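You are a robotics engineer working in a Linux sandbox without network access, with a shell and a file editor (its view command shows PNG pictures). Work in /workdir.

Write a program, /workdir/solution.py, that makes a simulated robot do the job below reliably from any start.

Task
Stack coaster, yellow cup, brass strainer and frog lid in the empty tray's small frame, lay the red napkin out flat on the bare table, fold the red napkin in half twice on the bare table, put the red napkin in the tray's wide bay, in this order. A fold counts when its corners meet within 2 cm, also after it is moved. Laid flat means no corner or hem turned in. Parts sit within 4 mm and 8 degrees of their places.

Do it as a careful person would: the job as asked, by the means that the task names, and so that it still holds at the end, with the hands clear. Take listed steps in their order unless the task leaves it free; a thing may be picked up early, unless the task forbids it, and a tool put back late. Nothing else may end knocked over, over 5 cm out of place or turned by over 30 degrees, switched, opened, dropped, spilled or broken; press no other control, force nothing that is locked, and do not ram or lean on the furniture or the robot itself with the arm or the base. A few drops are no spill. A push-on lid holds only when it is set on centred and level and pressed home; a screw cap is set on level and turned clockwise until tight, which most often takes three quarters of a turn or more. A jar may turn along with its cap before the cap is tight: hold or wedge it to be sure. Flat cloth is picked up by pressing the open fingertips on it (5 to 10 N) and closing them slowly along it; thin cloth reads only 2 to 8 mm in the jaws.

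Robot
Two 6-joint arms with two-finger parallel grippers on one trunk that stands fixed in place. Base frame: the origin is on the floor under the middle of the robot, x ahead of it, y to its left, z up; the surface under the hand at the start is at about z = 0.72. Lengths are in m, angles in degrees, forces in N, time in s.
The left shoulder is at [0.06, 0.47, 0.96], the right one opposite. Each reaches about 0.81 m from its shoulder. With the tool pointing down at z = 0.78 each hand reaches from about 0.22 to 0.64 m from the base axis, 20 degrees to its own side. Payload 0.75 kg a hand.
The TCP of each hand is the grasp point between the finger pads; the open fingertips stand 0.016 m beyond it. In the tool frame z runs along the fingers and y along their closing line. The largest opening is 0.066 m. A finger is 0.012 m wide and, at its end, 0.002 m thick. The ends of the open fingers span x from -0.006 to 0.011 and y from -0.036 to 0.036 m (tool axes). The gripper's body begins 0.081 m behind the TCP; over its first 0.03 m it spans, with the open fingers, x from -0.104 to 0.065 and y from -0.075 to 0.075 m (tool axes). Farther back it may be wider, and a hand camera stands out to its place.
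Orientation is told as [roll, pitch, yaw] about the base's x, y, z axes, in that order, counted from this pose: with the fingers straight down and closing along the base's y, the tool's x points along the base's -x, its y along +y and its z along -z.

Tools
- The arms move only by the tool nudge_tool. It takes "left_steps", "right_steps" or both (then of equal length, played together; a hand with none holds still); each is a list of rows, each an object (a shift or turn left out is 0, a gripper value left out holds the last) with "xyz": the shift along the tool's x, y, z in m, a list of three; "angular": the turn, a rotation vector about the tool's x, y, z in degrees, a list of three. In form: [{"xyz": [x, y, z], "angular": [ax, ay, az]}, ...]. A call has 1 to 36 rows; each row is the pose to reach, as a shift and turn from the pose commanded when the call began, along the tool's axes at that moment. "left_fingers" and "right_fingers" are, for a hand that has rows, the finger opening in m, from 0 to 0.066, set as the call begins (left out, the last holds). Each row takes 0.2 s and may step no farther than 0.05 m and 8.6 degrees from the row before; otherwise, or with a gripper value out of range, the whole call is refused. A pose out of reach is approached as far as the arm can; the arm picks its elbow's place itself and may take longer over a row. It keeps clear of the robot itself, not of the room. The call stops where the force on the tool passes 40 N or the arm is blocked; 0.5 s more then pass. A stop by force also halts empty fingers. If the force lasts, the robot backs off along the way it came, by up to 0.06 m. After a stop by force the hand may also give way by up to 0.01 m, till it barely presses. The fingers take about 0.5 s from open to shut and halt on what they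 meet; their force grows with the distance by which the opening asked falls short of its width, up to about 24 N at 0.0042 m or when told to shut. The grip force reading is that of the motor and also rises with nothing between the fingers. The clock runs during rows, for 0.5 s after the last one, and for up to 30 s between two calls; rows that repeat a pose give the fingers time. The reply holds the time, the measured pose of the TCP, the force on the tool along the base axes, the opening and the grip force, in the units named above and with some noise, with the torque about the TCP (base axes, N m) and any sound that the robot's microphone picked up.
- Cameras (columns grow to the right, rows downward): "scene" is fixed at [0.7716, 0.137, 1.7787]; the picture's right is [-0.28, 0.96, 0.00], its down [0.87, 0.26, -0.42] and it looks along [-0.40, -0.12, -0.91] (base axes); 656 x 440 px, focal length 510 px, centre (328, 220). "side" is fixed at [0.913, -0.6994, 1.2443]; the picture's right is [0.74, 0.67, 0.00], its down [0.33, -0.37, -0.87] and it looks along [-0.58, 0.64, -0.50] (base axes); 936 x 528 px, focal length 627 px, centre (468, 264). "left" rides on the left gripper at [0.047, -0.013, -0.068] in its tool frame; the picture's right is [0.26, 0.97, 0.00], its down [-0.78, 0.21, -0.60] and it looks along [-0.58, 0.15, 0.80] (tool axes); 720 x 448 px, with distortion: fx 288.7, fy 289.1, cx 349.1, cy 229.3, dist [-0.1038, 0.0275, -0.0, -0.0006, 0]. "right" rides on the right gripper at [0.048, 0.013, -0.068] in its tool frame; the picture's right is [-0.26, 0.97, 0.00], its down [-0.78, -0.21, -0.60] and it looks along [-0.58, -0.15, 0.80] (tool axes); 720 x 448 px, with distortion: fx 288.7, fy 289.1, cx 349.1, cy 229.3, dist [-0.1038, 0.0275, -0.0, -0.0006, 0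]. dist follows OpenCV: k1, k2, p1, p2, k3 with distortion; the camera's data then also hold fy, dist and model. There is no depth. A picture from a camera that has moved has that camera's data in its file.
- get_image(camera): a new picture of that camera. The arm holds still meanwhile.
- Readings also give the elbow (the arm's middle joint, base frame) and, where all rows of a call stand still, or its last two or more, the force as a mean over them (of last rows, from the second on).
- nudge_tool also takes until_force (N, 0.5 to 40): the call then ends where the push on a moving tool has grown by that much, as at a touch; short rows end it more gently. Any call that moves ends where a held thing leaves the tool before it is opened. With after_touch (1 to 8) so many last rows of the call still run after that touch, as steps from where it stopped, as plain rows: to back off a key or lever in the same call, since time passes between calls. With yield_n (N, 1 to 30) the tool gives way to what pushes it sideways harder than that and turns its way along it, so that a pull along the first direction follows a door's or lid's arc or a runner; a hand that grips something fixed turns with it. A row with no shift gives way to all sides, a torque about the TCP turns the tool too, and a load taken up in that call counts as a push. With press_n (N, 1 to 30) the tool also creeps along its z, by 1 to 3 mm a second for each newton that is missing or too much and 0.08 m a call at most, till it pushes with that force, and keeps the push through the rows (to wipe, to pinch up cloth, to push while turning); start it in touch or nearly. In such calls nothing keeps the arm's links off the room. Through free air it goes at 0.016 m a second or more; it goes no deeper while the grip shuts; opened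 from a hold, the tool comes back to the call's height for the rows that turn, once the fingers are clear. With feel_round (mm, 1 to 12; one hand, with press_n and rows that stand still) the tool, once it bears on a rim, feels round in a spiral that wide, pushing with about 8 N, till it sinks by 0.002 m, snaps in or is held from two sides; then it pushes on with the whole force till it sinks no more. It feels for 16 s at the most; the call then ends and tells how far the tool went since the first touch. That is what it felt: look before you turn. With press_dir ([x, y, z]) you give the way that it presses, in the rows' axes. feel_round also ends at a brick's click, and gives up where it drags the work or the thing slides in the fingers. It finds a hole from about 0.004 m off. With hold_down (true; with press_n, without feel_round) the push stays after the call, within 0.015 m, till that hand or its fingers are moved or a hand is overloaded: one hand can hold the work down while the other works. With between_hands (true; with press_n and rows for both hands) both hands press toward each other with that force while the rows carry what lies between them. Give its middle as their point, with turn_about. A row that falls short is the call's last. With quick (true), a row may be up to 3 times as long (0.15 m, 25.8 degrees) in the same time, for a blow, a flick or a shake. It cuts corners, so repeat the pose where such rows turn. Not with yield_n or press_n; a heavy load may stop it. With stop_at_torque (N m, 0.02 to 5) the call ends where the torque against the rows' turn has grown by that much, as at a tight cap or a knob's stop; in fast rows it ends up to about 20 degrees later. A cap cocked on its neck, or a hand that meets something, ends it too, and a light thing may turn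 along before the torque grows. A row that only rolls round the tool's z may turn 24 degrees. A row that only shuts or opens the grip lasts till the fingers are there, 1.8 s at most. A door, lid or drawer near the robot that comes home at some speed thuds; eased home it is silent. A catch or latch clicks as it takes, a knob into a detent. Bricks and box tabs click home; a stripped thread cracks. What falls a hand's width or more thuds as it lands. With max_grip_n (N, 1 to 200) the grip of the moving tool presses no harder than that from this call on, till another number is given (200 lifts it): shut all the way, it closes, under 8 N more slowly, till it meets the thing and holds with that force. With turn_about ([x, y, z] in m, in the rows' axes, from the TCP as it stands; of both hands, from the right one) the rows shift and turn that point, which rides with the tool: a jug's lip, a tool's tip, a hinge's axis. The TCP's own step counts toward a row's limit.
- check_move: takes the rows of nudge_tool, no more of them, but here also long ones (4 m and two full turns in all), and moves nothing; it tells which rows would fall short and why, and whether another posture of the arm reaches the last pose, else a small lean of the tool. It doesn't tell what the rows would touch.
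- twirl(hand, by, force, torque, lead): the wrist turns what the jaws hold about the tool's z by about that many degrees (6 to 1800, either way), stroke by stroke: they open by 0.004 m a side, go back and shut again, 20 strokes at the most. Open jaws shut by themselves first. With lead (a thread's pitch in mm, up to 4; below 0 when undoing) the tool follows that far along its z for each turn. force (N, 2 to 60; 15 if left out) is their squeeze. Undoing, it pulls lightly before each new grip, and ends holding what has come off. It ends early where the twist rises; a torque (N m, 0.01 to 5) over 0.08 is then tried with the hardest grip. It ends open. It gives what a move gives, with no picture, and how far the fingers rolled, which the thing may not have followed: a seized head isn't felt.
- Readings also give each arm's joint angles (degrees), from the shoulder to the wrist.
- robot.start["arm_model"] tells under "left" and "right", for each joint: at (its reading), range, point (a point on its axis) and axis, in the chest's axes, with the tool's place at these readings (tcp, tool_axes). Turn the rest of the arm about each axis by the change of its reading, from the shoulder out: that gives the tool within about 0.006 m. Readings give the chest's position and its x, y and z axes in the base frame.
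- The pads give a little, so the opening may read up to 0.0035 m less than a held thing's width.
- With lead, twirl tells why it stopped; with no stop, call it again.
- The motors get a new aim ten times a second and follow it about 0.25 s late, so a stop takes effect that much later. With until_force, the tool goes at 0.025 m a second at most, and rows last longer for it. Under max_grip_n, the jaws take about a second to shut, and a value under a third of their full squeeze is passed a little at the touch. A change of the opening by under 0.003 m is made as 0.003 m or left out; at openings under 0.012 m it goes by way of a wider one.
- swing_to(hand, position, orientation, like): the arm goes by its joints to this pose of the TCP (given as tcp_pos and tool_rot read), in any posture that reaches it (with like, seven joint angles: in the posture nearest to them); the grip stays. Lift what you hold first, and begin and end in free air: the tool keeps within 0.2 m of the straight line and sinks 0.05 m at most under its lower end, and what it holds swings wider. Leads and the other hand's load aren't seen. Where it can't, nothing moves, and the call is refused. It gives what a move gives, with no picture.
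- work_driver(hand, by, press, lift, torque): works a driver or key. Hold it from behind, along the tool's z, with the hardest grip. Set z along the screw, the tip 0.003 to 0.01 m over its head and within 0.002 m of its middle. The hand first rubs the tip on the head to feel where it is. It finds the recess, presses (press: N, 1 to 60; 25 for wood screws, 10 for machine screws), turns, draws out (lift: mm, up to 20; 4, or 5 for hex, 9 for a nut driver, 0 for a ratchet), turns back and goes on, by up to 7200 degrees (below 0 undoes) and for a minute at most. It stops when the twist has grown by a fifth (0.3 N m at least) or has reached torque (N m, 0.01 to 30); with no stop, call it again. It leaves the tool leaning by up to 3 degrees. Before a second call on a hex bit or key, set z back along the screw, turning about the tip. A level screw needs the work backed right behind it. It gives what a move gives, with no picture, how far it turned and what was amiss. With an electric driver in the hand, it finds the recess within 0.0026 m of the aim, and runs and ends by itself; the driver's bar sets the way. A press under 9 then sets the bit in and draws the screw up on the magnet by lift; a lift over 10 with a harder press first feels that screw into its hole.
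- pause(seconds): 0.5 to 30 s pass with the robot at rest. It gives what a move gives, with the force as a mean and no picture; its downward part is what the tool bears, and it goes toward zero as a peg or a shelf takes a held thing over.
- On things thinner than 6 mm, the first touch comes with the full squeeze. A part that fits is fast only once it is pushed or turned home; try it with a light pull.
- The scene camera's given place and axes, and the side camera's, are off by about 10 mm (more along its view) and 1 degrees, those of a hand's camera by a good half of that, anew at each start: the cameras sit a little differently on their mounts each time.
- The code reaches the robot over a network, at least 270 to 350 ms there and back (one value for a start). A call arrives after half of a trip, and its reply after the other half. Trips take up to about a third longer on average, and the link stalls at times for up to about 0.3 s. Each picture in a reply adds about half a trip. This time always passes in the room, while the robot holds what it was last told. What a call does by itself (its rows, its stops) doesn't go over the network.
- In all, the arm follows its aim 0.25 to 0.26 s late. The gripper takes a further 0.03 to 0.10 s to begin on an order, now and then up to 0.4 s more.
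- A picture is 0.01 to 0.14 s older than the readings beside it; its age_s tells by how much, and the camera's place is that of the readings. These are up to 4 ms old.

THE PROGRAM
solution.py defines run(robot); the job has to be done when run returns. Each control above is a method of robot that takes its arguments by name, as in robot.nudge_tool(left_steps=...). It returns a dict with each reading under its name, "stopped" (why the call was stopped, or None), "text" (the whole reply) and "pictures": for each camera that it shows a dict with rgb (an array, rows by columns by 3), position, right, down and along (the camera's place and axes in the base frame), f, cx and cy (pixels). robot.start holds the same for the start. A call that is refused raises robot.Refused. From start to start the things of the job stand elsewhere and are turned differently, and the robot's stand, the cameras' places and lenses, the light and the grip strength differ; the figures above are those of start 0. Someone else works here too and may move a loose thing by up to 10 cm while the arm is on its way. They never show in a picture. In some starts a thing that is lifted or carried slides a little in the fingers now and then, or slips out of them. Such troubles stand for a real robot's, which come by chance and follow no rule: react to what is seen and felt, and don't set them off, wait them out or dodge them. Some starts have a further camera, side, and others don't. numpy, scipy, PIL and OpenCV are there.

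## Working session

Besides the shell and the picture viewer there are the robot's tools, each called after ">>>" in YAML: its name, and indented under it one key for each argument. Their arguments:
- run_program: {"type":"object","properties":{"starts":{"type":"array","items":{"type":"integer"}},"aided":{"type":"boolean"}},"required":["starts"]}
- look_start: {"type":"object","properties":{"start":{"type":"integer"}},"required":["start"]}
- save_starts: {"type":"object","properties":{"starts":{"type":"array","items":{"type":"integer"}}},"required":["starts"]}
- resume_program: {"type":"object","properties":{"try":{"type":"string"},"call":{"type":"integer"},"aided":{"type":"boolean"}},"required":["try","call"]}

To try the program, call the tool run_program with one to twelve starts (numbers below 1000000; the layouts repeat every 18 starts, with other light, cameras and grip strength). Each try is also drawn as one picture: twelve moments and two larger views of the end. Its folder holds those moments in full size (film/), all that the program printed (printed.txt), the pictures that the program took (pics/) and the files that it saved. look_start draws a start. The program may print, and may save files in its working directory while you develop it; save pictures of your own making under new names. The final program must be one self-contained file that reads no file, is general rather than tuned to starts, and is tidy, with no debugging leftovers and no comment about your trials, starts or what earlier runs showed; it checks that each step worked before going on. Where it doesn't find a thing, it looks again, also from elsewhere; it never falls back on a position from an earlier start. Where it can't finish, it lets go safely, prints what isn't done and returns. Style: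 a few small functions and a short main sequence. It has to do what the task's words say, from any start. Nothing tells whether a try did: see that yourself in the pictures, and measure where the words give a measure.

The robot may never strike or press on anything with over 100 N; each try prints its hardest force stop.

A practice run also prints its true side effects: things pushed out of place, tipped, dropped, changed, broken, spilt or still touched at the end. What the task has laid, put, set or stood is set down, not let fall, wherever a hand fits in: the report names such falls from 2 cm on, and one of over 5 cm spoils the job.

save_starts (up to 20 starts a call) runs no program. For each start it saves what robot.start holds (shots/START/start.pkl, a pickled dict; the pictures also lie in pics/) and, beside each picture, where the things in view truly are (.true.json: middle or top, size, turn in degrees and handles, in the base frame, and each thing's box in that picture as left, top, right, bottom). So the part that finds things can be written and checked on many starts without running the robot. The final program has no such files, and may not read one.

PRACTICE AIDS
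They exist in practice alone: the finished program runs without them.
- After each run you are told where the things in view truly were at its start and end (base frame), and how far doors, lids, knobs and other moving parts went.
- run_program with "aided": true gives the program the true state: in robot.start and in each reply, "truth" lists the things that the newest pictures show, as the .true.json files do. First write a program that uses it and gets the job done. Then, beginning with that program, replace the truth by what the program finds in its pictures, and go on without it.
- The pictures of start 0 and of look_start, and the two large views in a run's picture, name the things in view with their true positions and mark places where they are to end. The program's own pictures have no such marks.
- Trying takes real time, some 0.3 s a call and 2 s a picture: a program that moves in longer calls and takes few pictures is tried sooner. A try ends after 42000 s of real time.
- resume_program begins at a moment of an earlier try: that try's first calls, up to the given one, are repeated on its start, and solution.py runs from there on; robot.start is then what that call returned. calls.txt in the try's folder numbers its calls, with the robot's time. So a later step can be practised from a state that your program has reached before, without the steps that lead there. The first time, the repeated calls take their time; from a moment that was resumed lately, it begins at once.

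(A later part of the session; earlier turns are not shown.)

```bash
cd /workdir && cat src/h_fold.py src/i_main.py
```

```text
# ---------------------------------------------------------------- folding the napkin
# For each fold the hands pinch both ends of the middle line and lift the napkin by it. Then they draw it
# toward the robot and down, so that the two hanging halves come to lie on each other.
P = {}

RIDGE = (0.001, 20, 6, 3)    # how readily hands yield that hold such a line
# Stations of the two draws: distance from the end, height, and tilt of the hands.
FIRST_DRAW = [(.21, .15, 10), (.21, .125, 10), (.16, .095, 10), (.11, .08, 15), (.055, .055, 25), (0, .02, 35)]
SECOND_DRAW = [(.24, .145, 25), (.24, .135, 25), (.16, .112, 25), (.1, .088, 25), (.05, .057, 25), (0, .02, 25)]

# Where a hand pinches: between which corners, how far toward the second one and how far in from the rim;
# the lean that it likes; and by how much the cloth that it draws in from the two sides may differ.
Pinch = namedtuple("Pinch", "corners bias inset lean slack")


def radial(arm, point, line):
    """The heading along a line that points away from the arm's shoulder."""
    outward = heading(point - arm.shoulder)
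    return outward + wrap(line - outward, 180)


def side_axes(corners, pinch):
    """The directions along the side that is to be pinched, and out of the cloth there."""
    first, second = corners[list(pinch.corners)]
    along = unit(second - first)
    return along, np.cross(along, UP) * np.sign(np.cross(along, UP) @ (first - corners.mean(0)))


def side_ends(outlines, corners, pinch):
    """Both ends of the side that is to be pinched, each in the outline for its corner; None where hidden."""
    along, out = side_axes(corners, pinch)
    return [outlines[k].farthest(corners[k], way * along + .3 * out) for k, way in zip(pinch.corners, (-1, 1))]


def corner_outlines(rig, corners, line):
    """The napkin's outline at each corner, as the hand on that side sees it from above."""
    outlines = {}
    for pair in ((0, 1), (3, 2)):
        rig.travel({arm: aimed(at_height(corners[k], 0), radial(arm, corners.mean(0), line), 0, .09)
                    for arm, k in zip(rig.arms, pair)}, over=.07, grip=.06)
        for arm, k in zip(rig.arms, pair):
            outlines[k] = Outline(rig.look(arm), .6 * corners[k] + .4 * corners.mean(0), .14)
    return outlines


def side_middle(outlines, corners, pinch):
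    """The point that is to be pinched, or None if the rim is not where it was."""
    (along, out), ends = side_axes(corners, pinch), side_ends(outlines, corners, pinch)
    if any(end is None for end in ends):
        return None
    middle = np.mean(ends, 0) + along * pinch.bias
    rim = np.vstack([outlines[k].rim[outlines[k].real] for k in pinch.corners]) - middle
    rim = rim[(np.abs(rim @ along) < .03) & (np.abs(rim @ out) < .035)]
    DBG('ends', *pinch.corners, ends, middle, along, out, rim)
    return at_height(middle + out * (np.median(rim @ out) - pinch.inset), .002) if len(rim) > 30 else None


def edge_pose(point, yaw, lean):
    """A hand with the lowest part of its fingertips on a point."""
    return hand_pose(point, yaw, lean) @ frame(position=[-.0025 - .0085 * np.clip(lean / 8, -1, 1), 0, 0])


def line_grips(rig, points, pinches, width):
    """Both hands' poses on two points: in reach, clear of each other and leaning about as they would like."""
    leans, line = np.arange(-50, 51, 5), heading(points[0] - points[1])
    picks = np.indices((len(leans), len(leans))).reshape(2, -1)
    poses = {arm: np.array([edge_pose(point, radial(arm, np.mean(points, 0), line), lean) for lean in leans])[pick]
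             for arm, point, pick in zip(rig.arms, points, picks)}
    strain = rig.room.strain(poses, {arm: width for arm in rig.arms}).max(1)
    best = np.argmin(((leans[picks].T - [pinch.lean for pinch in pinches]) ** 2).sum(1) / 1e6 + strain)
    DBG('grips', leans[picks[:, best]], strain[best], points)
    return {arm: poses[arm][best] for arm in poses} if strain[best] < Room.MARGIN else None


def bear_down(rig, shifts, force, grip=None):
    """Presses the hands on the table while their fingertips swing along it, about the point where the arm gives."""
    swings = {arm: np.r_[shift[:2], 0, np.cross(shift, UP) / .28] for arm, shift in shifts.items()}
    down = -unit(sum(arm.pose[2, :3] for arm in shifts))
    rig.send({arm: [arm.row(nudged(arm.sent, swing * share)) for share in (.5, 1, 1)] for arm, swing in swings.items()},
             grip, {"press_n": force, "press_dir": down.tolist()})


def land(rig, arm, goal, force):
    """Presses the open fingertips on the cloth, again and again until they are centred on the goal."""
    aim, inward = goal, unit((arm.shoulder - goal[:3, 3]) * [1, 1, 0])
    for attempt in range(4):
        for height in (.05, .03)[not attempt:]:
            rig.move(lifted({arm: aim}, height))
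        rig.move({arm: aim}, speed=0.04, free=False)
        bear_down(rig, {arm: inward * force * P.get('k', .0007)}, force)
        miss = (arm.tip - goal[:3, 3]) * [1, 1, 0]
        DBG('land', arm, goal)
        if abs(miss @ goal[:3, 1]) < .0015 and norm(miss) < .004:
            break
        aim = shifted(aim, -miss)


def iron(rig, arm, goal):
    """Presses the cloth flat between the places where the fingers are to pinch it."""
    for width in (.026, .004):
        rig.move(lifted({arm: goal}, .025), grip=width)
        rig.move({arm: goal}, speed=0.04, free=False)
        rig.press(arm, 10, 3)
        rig.move(lifted({arm: goal}, .04))


def pinch_line(rig, goals, width, force, ironed):
    """Shuts both hands on the cloth at once, so that one ridge rises between them."""
    rig.travel(lifted(goals, .04), over=.06, give=RIDGE, grip=width, max_grip_n=200)
    for arm in ironed:
        iron(rig, arm, goals[arm])
        rig.move(lifted({arm: goals[arm]}, .04), grip=width)
    DBG('before', goals, width)
    for arm in sorted(goals, key=lambda arm: goals[arm][0, 3]):
        land(rig, arm, goals[arm], force)
    DBG('stage', goals, width)
    for narrower in np.arange(width - .008, .015, -.0079):
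        bear_down(rig, {arm: (goals[arm][:3, 3] - arm.tip) * P.get('gain', .8) for arm in goals}, force, narrower)
        DBG('stage', goals, width)
    rig.stay(rig.arms, grip=0)


def uneven(rig, before, goals, pinches, width):
    """The hands that hold no cloth, or have not drawn it in alike from both sides."""
    corners, view, arms = before.corners(), rig.look(), []
    after = [Outline(view, corner, .07) for corner in corners]
    for arm, pinch in zip(rig.arms, pinches):
        along, drift = side_axes(corners, pinch)[0], arm.tip - goals[arm][:3, 3]
        ends = zip(side_ends([before] * 4, corners, pinch), side_ends(after, corners, pinch), (1, -1))
        drawn = [way * (now_ - then - drift) @ along for then, now_, way in ends if then is not None and now_ is not None]
        DBG('drawn', arm, drawn)
        even = drawn and np.ptp(drawn) < pinch.slack and abs(np.mean(drawn) + .004 - width / 2) < .0065
        arms += [] if even and has_cloth(arm) else [arm]
    return arms


def pinch_middle(rig, pinches, width, force, ironed=()):
    """Pinches the napkin's middle line; lets go and begins again while the pinch is uneven."""
    for attempt in range(4):
        outline = overview(rig)
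        corners = outline.corners()
        outlines = corner_outlines(rig, corners, heading(side_axes(corners, pinches[0])[1]))
        points = [side_middle(outlines, corners, pinch) for pinch in pinches]
        goals = all(point is not None for point in points) and line_grips(rig, points, pinches, width + .008)
        if goals:
            pinch_line(rig, goals, width, force, ironed)
            ironed = uneven(rig, outline, goals, pinches, width)
            if not ironed or (attempt == 3 and has_cloth(*rig.arms)):
                return True
            bear_down(rig, {arm: 0 * UP for arm in rig.arms}, force, width)
            let_go(rig, rig.arms, width)
    return False


def carried(held, place, yaw, tilt):
    """The hands that hold a line, moved so that it lies at a place across a heading, and tilted toward that."""
    left, right = (pose[:3, 3] for pose in held.values())
    motion = level(place, yaw) @ np.linalg.inv(level(at_height((left + right) / 2, 0), heading(left - right) - 90))
    return {arm: nudged(motion @ pose, np.r_[0, 0, 0, -toward(yaw + 90) * np.radians(tilt)]) for arm, pose in held.items()}


def draw_stations(held, end, way):
    return [carried(held, end + [ahead, 0, height], 0, tilt) for ahead, height, tilt in way]


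def easiest_end(rig, held, way, ends):
    """Of these ends of a draw, each with a cost, the one for which the hands have to turn aside least."""
    def cost(option):
        stations = fill(draw_stations(held, option[1], way), 0.04, 12)
        eased, strain = rig.ease(stations, RIDGE)
        twist = max(norm(gap(planned[arm], poses[arm])[1][::2]) for planned, poses in zip(stations, eased) for arm in held)
        return option[0] + 15 * strain + .2 * twist

    return min(ends, key=cost)[1]


def draw_down(rig, way, ends, pull=0.0):
    """Lifts the pinched line, pulls it taut, draws the napkin down toward the robot and lets go."""
    line = rig.left.tip - rig.right.tip
    held = {arm: shifted(arm.pose, unit(line) * pull * side) for arm, side in zip(rig.arms, (1, -1))}
    (ahead, height, tilt), yaw, end = way[0], wrap(heading(line) - 90), easiest_end(rig, held, way, ends)
    first, last = at_height(rig.right.tip + line / 2, height), end + [ahead, 0, height]
    rig.steer(lifted(held, .03), give=RIDGE, speed=0.08)
    rig.steer(lifted(held, height - .005), give=RIDGE, speed=0.08)
    rig.steer(*[carried(held, first + (last - first) * share ** 2, yaw * (1 - share), tilt * share)
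                for share in (.25, .5, .75, 1)], give=RIDGE, speed=0.1)
    DBG('over', end)
    rig.steer(*draw_stations(held, end, way[1:]), give=RIDGE, speed=0.06)
    DBG('down', end)
    rig.stay(rig.arms, grip=.025)
    rig.steer({arm: shifted(arm.pose, [-.012, 0, .03]) for arm in rig.arms}, speed=0.05)
    rig.steer(lifted(now(rig.arms), .05), give=FREE)


def ends_near(room, x, y, half):
    """Points where a draw of this half width can end, each with its distance from the best place."""
    x = max(room.edge + .016, x)
    low, high = lane(room, x, half)
    return [(abs(aside - y) + ahead, at_height([x + ahead, aside], 0))
            for aside in np.linspace(max(low, -.1), max(min(high, .07), low), 13) for ahead in (0, .02)]


def fold_once(rig):
    """Folds the flat napkin in half, to one side of the robot's middle."""
    if not pinch_middle(rig, [Pinch(corners, P.get('b1', -.002), .012, 15, .009) for corners in ((0, 3), (1, 2))], .04, 8):
        return False
    ends = ends_near(rig.room, .33, P.get('y1', .045), SIDE / 2 + .012)
    draw_down(rig, FIRST_DRAW, [(cost + 5 * max(0, .03 - abs(end[1])), end) for cost, end in ends], .007)
    return overview(rig).fills(.283, .143, .018)


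def fold_again(rig, side):
    """Folds the strip in half. The hand on this side takes the far hems, well inside so that both come along."""
    pinches = [Pinch((2, 3), 0, .035, -15, .016), Pinch((1, 0), 0, .008, 20, .007)][::side]
    if not pinch_middle(rig, pinches, .056, 10, [rig.arms[side > 0]] * P.get('iron', 1)):
        return False
    draw_down(rig, SECOND_DRAW, ends_near(rig.room, .32, .05 * side, SIDE / 4 + .02))
    return overview(rig).fills(.15, .145, .025)


# ---------------------------------------------------------------- squaring and stowing the napkin

def open_corner(rig, arm, guess, outward):
    """The folded napkin's open corner, as far out as its outermost tip and midway between its layers. Or None."""
    rig.travel({arm: aimed(at_height(guess, 0), outward, -5, .09)}, over=.1, grip=OPEN)
    outline = Outline(rig.look(arm), guess, .08, .004)
    if not outline.tip_near(guess, .04, span=40):
        return None
    rim = outline.rim[outline.real]
    far = max(rim @ toward(outward))
    rim = rim[rim @ toward(outward) > far - .04]
    meet = sum(way * max(rim @ way) for way in (toward(outward + 45), toward(outward - 45)))
    return at_height(meet + toward(outward) * (far - meet @ toward(outward)), 0)


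def lift_packet(rig, arm, side):
    """Gathers the four corners at the far end of this side, which brings them into line, and lifts the napkin."""
    for attempt in range(3):
        corners = overview(rig).corners()
        guess = corners[3 if side > 0 else 2]
        outward = heading(guess - corners.mean(0))
        corner = open_corner(rig, arm, guess, outward)
        cost, pose = (NO_WAY, None) if corner is None else stance(rig, arm, corner, outward + 180, OPEN, P.get('bite', .028), 0, True)
        if cost < NO_WAY and sweep(rig, {arm: pose(corner)}, OPEN):
            rig.steer(*[{arm: shifted(arm.pose, UP * rise - toward(outward) * back)}
                        for rise, back in ((.04, 0), (.13, .03), (.22, .07))], free=False)
            return has_cloth(arm)
        let_go(rig, [arm], OPEN)
    return False


def lay_packet(rig, arm, corner, yaw):
    """Draws the hanging napkin down along a heading, so that its open corner comes to lie at this point."""
    def hand(back, height, lean):
        return {arm: hand_pose(corner - toward(yaw) * back + UP * height, yaw, lean)}

    rig.steer(hand(.21, .22, 0), free=False)
    rig.steer(hand(.2, .17, 0), hand(.16, .145, 15), hand(.095, .115, 15), hand(.033, .055, 25), speed=0.1, free=False)
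    rig.steer(hand(0, .012, 25), speed=0.05)
    let_go(rig, [arm], .04)
    return overview(rig).fills(.143, .137, .02)


def square_up(rig, side):
    """Brings the folded napkin's corners together, and lays it down with them at its far left."""
    arm, x = rig.arms[side < 0], lay_site(rig.room)[0]
    corner = at_height([x + .16, min(lane(rig.room, x, .05)[1], .09 + .07 * side)], 0)
    return lift_packet(rig, arm, side) and lay_packet(rig, arm, corner, 45)


def fold_napkin(rig):
    """Lays the napkin out and folds it twice; begins anew if a fold does not come out."""
    for attempt in range(P.get('tries', 3)):
        lay_out(rig)
        if fold_once(rig):
            side = 1 if overview(rig).middle[1] > 0 else -1
            if fold_again(rig, side) and square_up(rig, side):
                return
        let_go(rig, rig.arms)
    raise Trouble("the corners do not meet")


def stow(rig):
    """Lays the folded napkin in the tray's wide bay."""
    if not lift_packet(rig, rig.left, 1):
        raise Trouble("cannot pick up the folded napkin")
    corner, yaw = apply(TRAY.pose, [.066, -.022, .007]), TRAY.yaw - 45
    rig.steer(lifted(now([rig.left]), .09), {rig.left: hand_pose(corner - toward(yaw) * .12 + UP * .31, yaw, 15)}, free=False)
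    if not lay_packet(rig, rig.left, corner, yaw):
        raise Trouble("the napkin has come unfolded")


def DBG(*a):
    pass


# ---------------------------------------------------------------- the job

def withdraw(rig):
    """Sets down whatever the hands still hold, and takes them clear."""
    for arm in rig.arms:
        if .0006 < arm.width < .059:
            floor = rig.room.top_near(arm.tip, .03) + .003
            rig.move({arm: shifted(arm.pose, UP * min(0, floor - arm.tip[2]))}, speed=0.04, free=False, until_force=10)
            rig.stay([arm], grip=OPEN)
            rig.move(lifted(now([arm]), .06), speed=0.06)
    park(rig)


def run(robot):
    rig = Rig(robot)
    steps = {"find the things": survey,
             **{f"stack the {part.name}": partial(stack, part=part) for part in PARTS},
             "lay out and fold the napkin": fold_napkin,
             "put the napkin in the tray": stow}
    try:
        for name in list(steps):
            steps[name](rig)
            del steps[name]
    except Trouble as trouble:
        print(f"Not done: {'; '.join(steps)}. Reason: {trouble}.")
        with suppress(Trouble):
            withdraw(rig)
```

```bash
cd /workdir && cat src/a_base.py src/b1_room.py src/b2_robot.py
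```

```text
"""Stacks a guest tea set in its tray, then lays out, folds and stows the napkin.

The scene camera finds things and checks each step; the hand cameras calibrate the arms
and measure close up. A hand's pose is that of the point between its fingertips.
Lengths are in metres and angles in degrees unless a comment says otherwise.
"""
import copy
from collections import namedtuple
from contextlib import suppress
from functools import partial

import cv2
import numpy as np
from scipy import ndimage
from scipy.optimize import least_squares
from scipy.spatial.transform import Rotation

TABLE = 0.72                 # height of the table top
TIP = 0.016                  # fingertips beyond the TCP
OPEN = 0.066                 # largest finger opening
UP = np.array([0.0, 0.0, 1.0])


class Trouble(Exception):
    """A step that could not be done."""


# ---------------------------------------------------------------- geometry

def turn(vector):
    """Rotation matrix of a rotation vector in radians."""
    return cv2.Rodrigues(np.asarray(vector, float))[0]


def frame(rotation=np.eye(3), position=(0, 0, 0)):
    pose = np.eye(4)
    pose[:3, :3], pose[:3, 3] = rotation, position
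    return pose


def level(position, yaw=0.0):
    return frame(turn(UP * np.radians(yaw)), position)


def hand_pose(tip, yaw=0.0, lean=0.0):
    """Fingers down, closing across the heading yaw and leaning toward it."""
    return level(tip, yaw) @ frame(turn([0, -np.radians(lean), 0]) @ np.diag([-1.0, 1, -1]))


def aimed(target, yaw, lean, away):
    """A hand pose at a distance from the target, which then shows clear of the fingers in its camera."""
    return hand_pose(target, yaw, lean) @ frame(position=[0.3 * away - 0.014, 0, -away])


def shifted(pose, by):
    return frame(position=by) @ pose


def nudged(pose, change):
    """The pose after a shift and a turn (radians) about its own origin."""
    return frame(turn(change[3:]) @ pose[:3, :3], pose[:3, 3] + change[:3])


def apply(pose, points):
    return np.asarray(points) @ pose[:3, :3].T + pose[:3, 3]


def gap(a, b):
    """Shift and rotation vector (radians) from pose a to pose b, in base axes."""
    return b[:3, 3] - a[:3, 3], Rotation.from_matrix(b[:3, :3] @ a[:3, :3].T).as_rotvec()


def between(a, b, share):
    shift, spin = gap(a, b)
    return frame(turn(spin * share) @ a[:3, :3], a[:3, 3] + shift * share)


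def norm(v):
    return np.linalg.norm(v, axis=-1)


def dot(a, b):
    return np.sum(a * b, axis=-1)


def unit(v):
    return v / (norm(v)[..., None] + 1e-12)


def heading(v):
    return np.degrees(np.arctan2(v[1], v[0]))


def toward(yaw):
    return np.array([np.cos(np.radians(yaw)), np.sin(np.radians(yaw)), 0.0])


def wrap(angle, period=360):
    return (angle + period / 2) % period - period / 2


def at_height(point, height):
    return np.array([point[0], point[1], TABLE + height])


# ---------------------------------------------------------------- keeping clear

def hand_balls():
    """Balls that enclose a hand, fingers first: x, y, z and radius in its frame, and the side it opens to."""
    fingers = [(0, side * r / 2, -back, r, side) for back, r in ((.03, .009), (.055, .015), (.08, .021))
               for side in (-1, 1)]
    rail = [(x, y, -.11, .017, 0) for x in (-.015, .015) for y in (-.06, -.03, 0, .03, .06)]
    camera = [(x, y, -.093, .016, 0) for x in (.04, .053) for y in (-.012, .012)]
    rest = [(-.05, 0, -.125, .025, 0), (-.085, 0, -.125, .028, 0), (-.085, 0, -.15, .025, 0),
            (0, 0, -.15, .04, 0), (0, 0, -.19, .04, 0)]
    return np.array(fingers + rail + camera + rest)


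class Room:
    """What the arms must keep clear of, and how far poses fail to."""

    BALLS = hand_balls()
    RADII = np.r_[BALLS[:, 3], [.04] * 5]
    MARGIN = 0.007

    def __init__(self):
        self.boxes, self.edge = {}, None
        self.put("platform", [-.04, 0, .81], [.218, .62, .05])

    def put(self, name, middle, half, yaw=0.0):
        self.boxes[name] = (level(middle, yaw), np.array(half))

    def top_near(self, point, radius):
        """The height of the tallest thing on the table within a radius of a point."""
        return max([TABLE] + [pose[2, 3] + half[2] for pose, half in self.boxes.values() if norm(
            np.maximum(np.abs((point - pose[:3, 3]) @ pose[:3, :2]) - half[:2], 0)) <= radius])

    def bare(self, points, margin):
        """Whether all points lie on the bare table, with a margin to its edge and to the things on it."""
        return all(point[0] > self.edge + margin and self.top_near(point, margin) == TABLE for point in points)

    def arm_strain(self, arm, poses, width):
        """For a stack of poses: the centres of the arm's balls, and by how much each limit is passed."""
        elbow, wrist, angles = arm.posture(poses)
        local = self.BALLS[:, :3] + np.outer(self.BALLS[:, 4], [0, width / 2, 0])
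        hand = np.einsum("nij,kj->nki", poses[:, :3, :3], local) + poses[:, None, :3, 3]
        balls = np.hstack([hand, wrist[:, None] + (elbow - wrist)[:, None] * np.linspace(0, 1, 5)[:, None]])
        span = norm(wrist - arm.shoulder)[:, None]
        down, aside = angles[:, 1:2] * np.cos(np.radians(angles[:, :1])), angles[:, 1:2] * np.sin(np.radians(angles[:, :1]))
        over = [span - 0.57, 0.2 - span, (np.abs(angles[:, 1:]) - [118, 162]) / 500, (29 - down - np.hypot(aside, 10)) / 500,
                (TABLE + self.MARGIN + self.RADII - balls[..., 2])[:, 6:]]
        for pose, half in self.boxes.values():
            beyond = np.abs((balls - pose[:3, 3]) @ pose[:3, :3]) - half
            over.append(self.RADII + self.MARGIN - norm(np.maximum(beyond, 0)) - np.minimum(beyond.max(-1), 0))
        return balls, np.hstack(over)

    def strain(self, poses, widths):
        """By how much each limit is passed, for stacks of poses of one or both arms."""
        parts = [self.arm_strain(arm, poses[arm], widths[arm]) for arm in poses]
        over = [part[1] for part in parts]
        if len(parts) == 2:
            apart = norm(parts[0][0][:, :, None] - parts[1][0][:, None]) - self.RADII - self.RADII[:, None]
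            over.append(1.5 * self.MARGIN - apart.min(-1))
        return np.maximum(np.hstack(over), 0)

    def ease(self, goals, widths, give, change=None):
        """Poses near the goals that pass no limit, the change that leads to them and the strain left.

        give tells, for each arm that may yield, how readily it does: the shift, then the turns
        about its heading, its closing line and the vertical.
        """
        scale = np.concatenate([np.r_[[g[0]] * 3, np.radians(g[1:])] for g in give.values()])
        last = np.zeros(len(scale)) if change is None else change
        change, probes = last, np.vstack([np.zeros(len(scale)), np.eye(len(scale)) * 0.01])

        def varied(changes):
            poses = {arm: np.repeat(goal[None], len(changes), 0) for arm, goal in goals.items()}
            for arm, part in zip(give, np.split(changes * scale, len(give), 1)):
                axes = level([0, 0, 0], heading(goals[arm][:3, 1]) - 90)[:3, :3]
                tilt, spin = (Rotation.from_rotvec(part[:, 3:] * share @ axes.T) for share in ([1, 1, 0], [0, 0, 1]))
                poses[arm][:, :3, :3] = (spin * tilt).as_matrix() @ goals[arm][:3, :3]
                poses[arm][:, :3, 3] += part[:, :3]
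            return poses

        for count in range(30):
            over = self.strain(varied(change + probes), widths) / 0.001
            slope = (over[1:] - over[0]) / 0.01
            step = np.linalg.solve(slope @ slope.T + np.eye(len(scale)), -slope @ over[0] - change + 0.5 * last)
            if norm(step) < 0.01:
                break
            change = change + step / max(1, norm(step) / (0.5 * 0.85 ** count))
        poses = varied(change[None])
        return {arm: poses[arm][0] for arm in give}, change, self.strain(poses, widths).max()


# ---------------------------------------------------------------- the robot

# How readily a hand yields, as Room.ease takes it.
FREE = (0.01, 15, 15, 15)    # empty, in the air
HELD = (0, 15, 20, 15)       # with cloth in its fingers
LEVEL = (0, 0, 15, 4)        # both fingertips at one height


class Arm:
    """Kinematics of one arm, with its lag and the errors that its readings do not show."""

    JOINTS = [0, 1, 3, 4, 5, 6]
    # Spread of the errors: joint zeros (radians), base shift, camera shift and turn.
    SPREAD = np.array([.012, .008, .008, .04, .04, .05] + [.006] * 3 + [.004] * 3 + [.008] * 3)
    # How far friction lets each joint trail its command.
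    PLAY = np.radians([.15, .65, .42, .1, .12, .1])

    def __init__(self, side, start):
        model, chest = start["arm_model"][side], np.array(start["chest position"])
        self.side = side
        self.zero = np.radians(model["at"])[self.JOINTS]
        self.limits = np.radians(model["range"])[self.JOINTS]
        self.points = np.array(model["point"])[self.JOINTS] + chest
        self.axes = unit(np.array(model["axis"])[self.JOINTS])
        tool = Rotation.from_matrix(np.array(model["tool_axes"]).T).as_matrix()
        self.tool = frame(tool, model["tcp"] + chest) @ frame(position=UP * TIP)
        self.shoulder = self.points[1]
        self.error, self.wood = np.zeros(len(self.SPREAD)), None
        self.floor = 0.0             # how high the fingertips seem to be when they touch the table
        self.note(start)
        self.play = np.zeros(6)
        self.take_stock()

    def note(self, reply):
        angles = Rotation.from_euler("xyz", reply[self.side + "_tool_rot"], degrees=True)
        tcp = frame(angles.as_matrix() @ np.diag([-1.0, 1, -1]), reply[self.side + "_tcp_pos"])
        self.read = tcp @ frame(position=UP * TIP)
        self.joints = self.solve(self.read, np.radians(reply[self.side + "_joint angles"])[self.JOINTS])[0]
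        self.width = reply[self.side + "_grip_width"]

    def take_stock(self):
        """Counts what the hand has missed so far as done, so that the next move makes up for it."""
        self.sent = self.chain(self.joints + self.play)[0]

    def chain(self, joints):
        """The hand's pose, and a point and the axis of each joint."""
        pose, points, axes = np.eye(4), [], []
        for point, axis, angle in zip(self.points, self.axes, joints - self.zero):
            points.append(apply(pose, point))
            axes.append(pose[:3, :3] @ axis)
            spin = turn(axis * angle)
            pose = pose @ frame(spin, point - spin @ point)
        return pose @ self.tool, np.array(points), np.array(axes)

    def solve(self, pose, joints):
        """Joint angles near the given ones for a pose, and how far they miss it."""
        for _ in range(25):
            now, points, axes = self.chain(joints)
            miss = np.concatenate(gap(now, pose))
            if norm(miss) < 2e-5:
                break
            slope = np.hstack([np.cross(axes, now[:3, 3] - points), axes]).T
            step = slope.T @ np.linalg.solve(slope @ slope.T + 1e-4 * np.eye(6), miss)
            joints = np.clip(joints + step / max(1, 2 * norm(step)), *self.limits.T)
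        return joints, norm(miss)

    def posture(self, poses):
        """For a stack of hand poses: elbows, wrists, and the wrist's swing, bend and roll in degrees."""
        fingers = poses[:, :3, 2]
        wrist = poses[:, :3, 3] - 0.216 * fingers
        span = norm(wrist - self.shoulder)[:, None]
        out = (wrist - self.shoulder) / span
        hinge = unit(np.cross(UP, out))
        along = (span ** 2 + 0.306 ** 2 - 0.3 ** 2) / (2 * span)
        elbow = self.shoulder + out * along + np.cross(out, hinge) * np.sqrt(np.maximum(0.306 ** 2 - along ** 2, 0))
        fore = unit(wrist - elbow)
        axis = unit(np.cross(fore, fingers))
        swing, roll, flat = (np.arctan2(dot(np.cross(a, b), about), dot(a, b)) for a, b, about in (
            (hinge, axis, fore), (axis, poses[:, :3, 1], fingers), (hinge, poses[:, :3, 1], fingers)))
        bend = np.arccos(np.clip(dot(fore, fingers), -1, 1))
        return elbow, wrist, np.degrees([swing, bend, flat + wrap(roll - flat, 2 * np.pi)]).T

    def halfway(self, a, b):
        """A pose between two, on the way round that the wrist can roll."""
        outward = np.array([heading(pose[:3, 3] - self.shoulder) for pose in (a, b)])
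        first, last = outward + wrap([heading(pose[:3, 1]) - 90 for pose in (a, b)] - outward)
        half = np.r_[0, 0, 0, UP * np.radians(last - first) / 2]
        return between(nudged(a, half), nudged(b, -half), 0.5)

    def true_pose(self, joints, error):
        return shifted(self.chain(joints + error[:6])[0], error[6:9])

    @property
    def pose(self):
        return self.true_pose(self.joints, self.error)

    @property
    def tip(self):
        return self.pose[:3, 3]

    def pressing(self, force):
        """The options that make a call press straight down."""
        return {"press_n": force, "press_dir": (-self.pose[2, :3]).tolist()}

    def outline(self):
        """Centres and radii of balls that cover the whole arm."""
        elbow, wrist, _ = self.posture(self.pose[None])
        links = np.vstack([np.linspace(wrist[0], elbow[0], 12), np.linspace(elbow[0], self.shoulder, 10)])
        hand = Room.BALLS[:, :3] + np.outer(Room.BALLS[:, 4], [0, self.width / 2, 0])
        tips = [(0, side * self.width / 2, -back) for side in (-1, 1) for back in (.005, .017, .042)]
        return (np.vstack([apply(self.pose, np.vstack([hand, tips])), links]),
                np.r_[Room.BALLS[:, 3], [.005, .007, .012] * 2, [.03] * 12, [.045] * 10])

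    def lead(self, poses):
        """Commands that take the hand truly through the poses, each with the joints' share of play."""
        joints, anchor, play, last, out = self.joints, self.joints, self.play, self.sent, []
        for pose in poses:
            joints = self.solve(shifted(pose, -self.error[6:9]), joints + self.error[:6])[0] - self.error[:6]
            moved = np.abs(joints - anchor) > 0.001
            play = np.where(moved, self.PLAY * np.sign(joints - anchor), play)
            anchor = np.where(moved, joints, anchor)
            command = self.chain(anchor + play)[0]
            shift, spin = gap(last, command)
            last = between(last, command, 1 / max(1, norm(shift) / 0.046, norm(spin) / 0.11))
            out.append((last, play))
        return out

    def row(self, command):
        """The step from the last command to this one, as nudge_tool takes it."""
        step = frame(position=UP * TIP) @ np.linalg.inv(self.sent) @ command @ frame(position=-UP * TIP)
        return {"xyz": step[:3, 3].tolist(),
                "angular": Rotation.from_matrix(step[:3, :3]).as_rotvec(degrees=True).tolist()}


class Rig:
    """Both arms and the cameras."""

    def __init__(self, robot):
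        self.robot = robot
        self.left, self.right = Arm("left", robot.start), Arm("right", robot.start)
        self.arms = (self.left, self.right)
        self.room, self.stand = Room(), Stand()

    def look(self, arm=None):
        """A new picture from a hand's camera, or else from the scene camera."""
        mount = arm or self.stand
        picture = self.robot.get_image(camera=mount.side)["pictures"][mount.side]
        return View(picture, mount, [other for other in self.arms if other is not arm])

    def ease(self, stations, give, grip=None, alone=False):
        """The stations, changed so as to keep clear and in reach, and the worst strain that is left."""
        eased, change, worst = [], None, 0.0
        widths = {arm: arm.width if grip is None or arm not in stations[0] else grip for arm in self.arms}
        for goals in stations:
            others = {} if alone else now(self.arms)
            poses, change, strain = self.room.ease({**others, **goals}, widths, {arm: give for arm in goals}, change)
            eased.append(poses)
            worst = max(worst, strain)
        return eased, worst

    def steer(self, *stations, give=HELD, **options):
        """A move on which the hands turn aside as far as they must, and pass by a station that stops them."""
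        way = fill([now(stations[0]), *stations], 0.04, 12)
        way, strain = self.ease(way, give, options.get("grip"))
        if strain > Room.MARGIN:
            raise Trouble("no clear way for the arms")
        for attempt in range(3):
            if self.move(*way, **options):
                return True
            reached = np.argmin([sum(norm(arm.tip - goal[:3, 3]) for arm, goal in goals.items()) for goals in way])
            way = way[reached + 2:] or way[-1:]
        return False

    def travel(self, goals, over=0.13, give=FREE, speed=0.17, **options):
        """Takes the hands up to a height over the table, across and down to their goals."""
        def raised(pose):
            return shifted(pose, UP * max(0, TABLE + over - pose[2, 3]))

        first, last = ({arm: raised(poses[arm]) for arm in goals} for poses in (now(goals), goals))
        halfway = {arm: arm.halfway(first[arm], last[arm]) for arm in goals}
        return self.steer(first, halfway, last, goals, give=give, speed=speed, **options)

    def move(self, *stations, speed=0.14, grip=None, free=True, **options):
        """Takes the hands through stations, each a pose for every moving arm. True unless stopped.

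        What a free move misses, the next one makes up for; not so where a touch may hold it back.
        """
        arms = list(stations[0])
        dense = fill([now(arms), *stations], 0.2 * speed, 5.0)
        plans = {arm: arm.lead([station[arm] for station in dense]) for arm in arms}
        for first in range(0, len(dense), 27):
            part = {arm: plan[first:first + 27] for arm, plan in plans.items()}
            if not self.send({arm: [arm.row(pose) for pose, _ in plan] for arm, plan in part.items()}, grip, options):
                return False
            for arm, plan in part.items():
                arm.sent, arm.play = plan[-1]
        for arm in arms:
            if free:
                arm.take_stock()
        return True

    def send(self, rows, grip, options):
        call = dict(options)
        for arm in rows:
            call[arm.side + "_steps"] = rows[arm]
            if grip is not None:
                call[arm.side + "_fingers"] = float(grip)
        try:
            reply = self.robot.nudge_tool(**call)
        except self.robot.Refused as refusal:
            raise Trouble(f"a move was refused ({refusal})")
        short = bool(reply["stopped"]) or "out of reach" in reply["text"]
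        for arm in self.arms:
            arm.note(reply)
            if arm in rows and (short or "press_n" in options):
                arm.take_stock()
        return not short

    def lower(self, goals, hover=0.005, within=0.0012, point=(0, 0, 0)):
        """Stops over the goals to correct what a point of the hand misses, then goes down. False if held up."""
        def off(arm):
            return norm(apply(arm.pose - goals[arm], point)[:2]) > within

        if not self.move(lifted(goals, hover), speed=0.045):
            return False
        for _ in range(4):
            if arms := list(filter(off, goals)):
                self.move({arm: shifted(goals[arm], UP * (arm.tip[2] - goals[arm][2, 3] - .0005)) for arm in arms})
        return self.move(goals, speed=0.02, free=False) and all(arm.tip[2] < goals[arm][2, 3] + .004 for arm in goals)

    def stay(self, arms, rows=1, grip=None, **options):
        self.send({arm: [{"xyz": [0, 0, 0]}] * rows for arm in arms}, grip, options)

    def press(self, arm, force, rows, grip=None, **options):
        self.stay([arm], rows, grip, **arm.pressing(force), **options)


def now(arms):
    return {arm: arm.pose for arm in arms}


def lifted(poses, height):
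    return {arm: shifted(pose, UP * height) for arm, pose in poses.items()}


def fill(stations, shift, spin):
    """The stations after the first, with more between them so that no step exceeds shift or spin."""
    dense = []
    for last, goals in zip(stations, stations[1:]):
        gaps = [gap(last[arm], goals[arm]) for arm in goals]
        count = max(1, int(np.ceil(max(max(norm(s) / shift, np.degrees(norm(r)) / spin) for s, r in gaps))))
        dense += [{arm: between(last[arm], goals[arm], (k + 1) / count) for arm in goals} for k in range(count)]
    return dense
```

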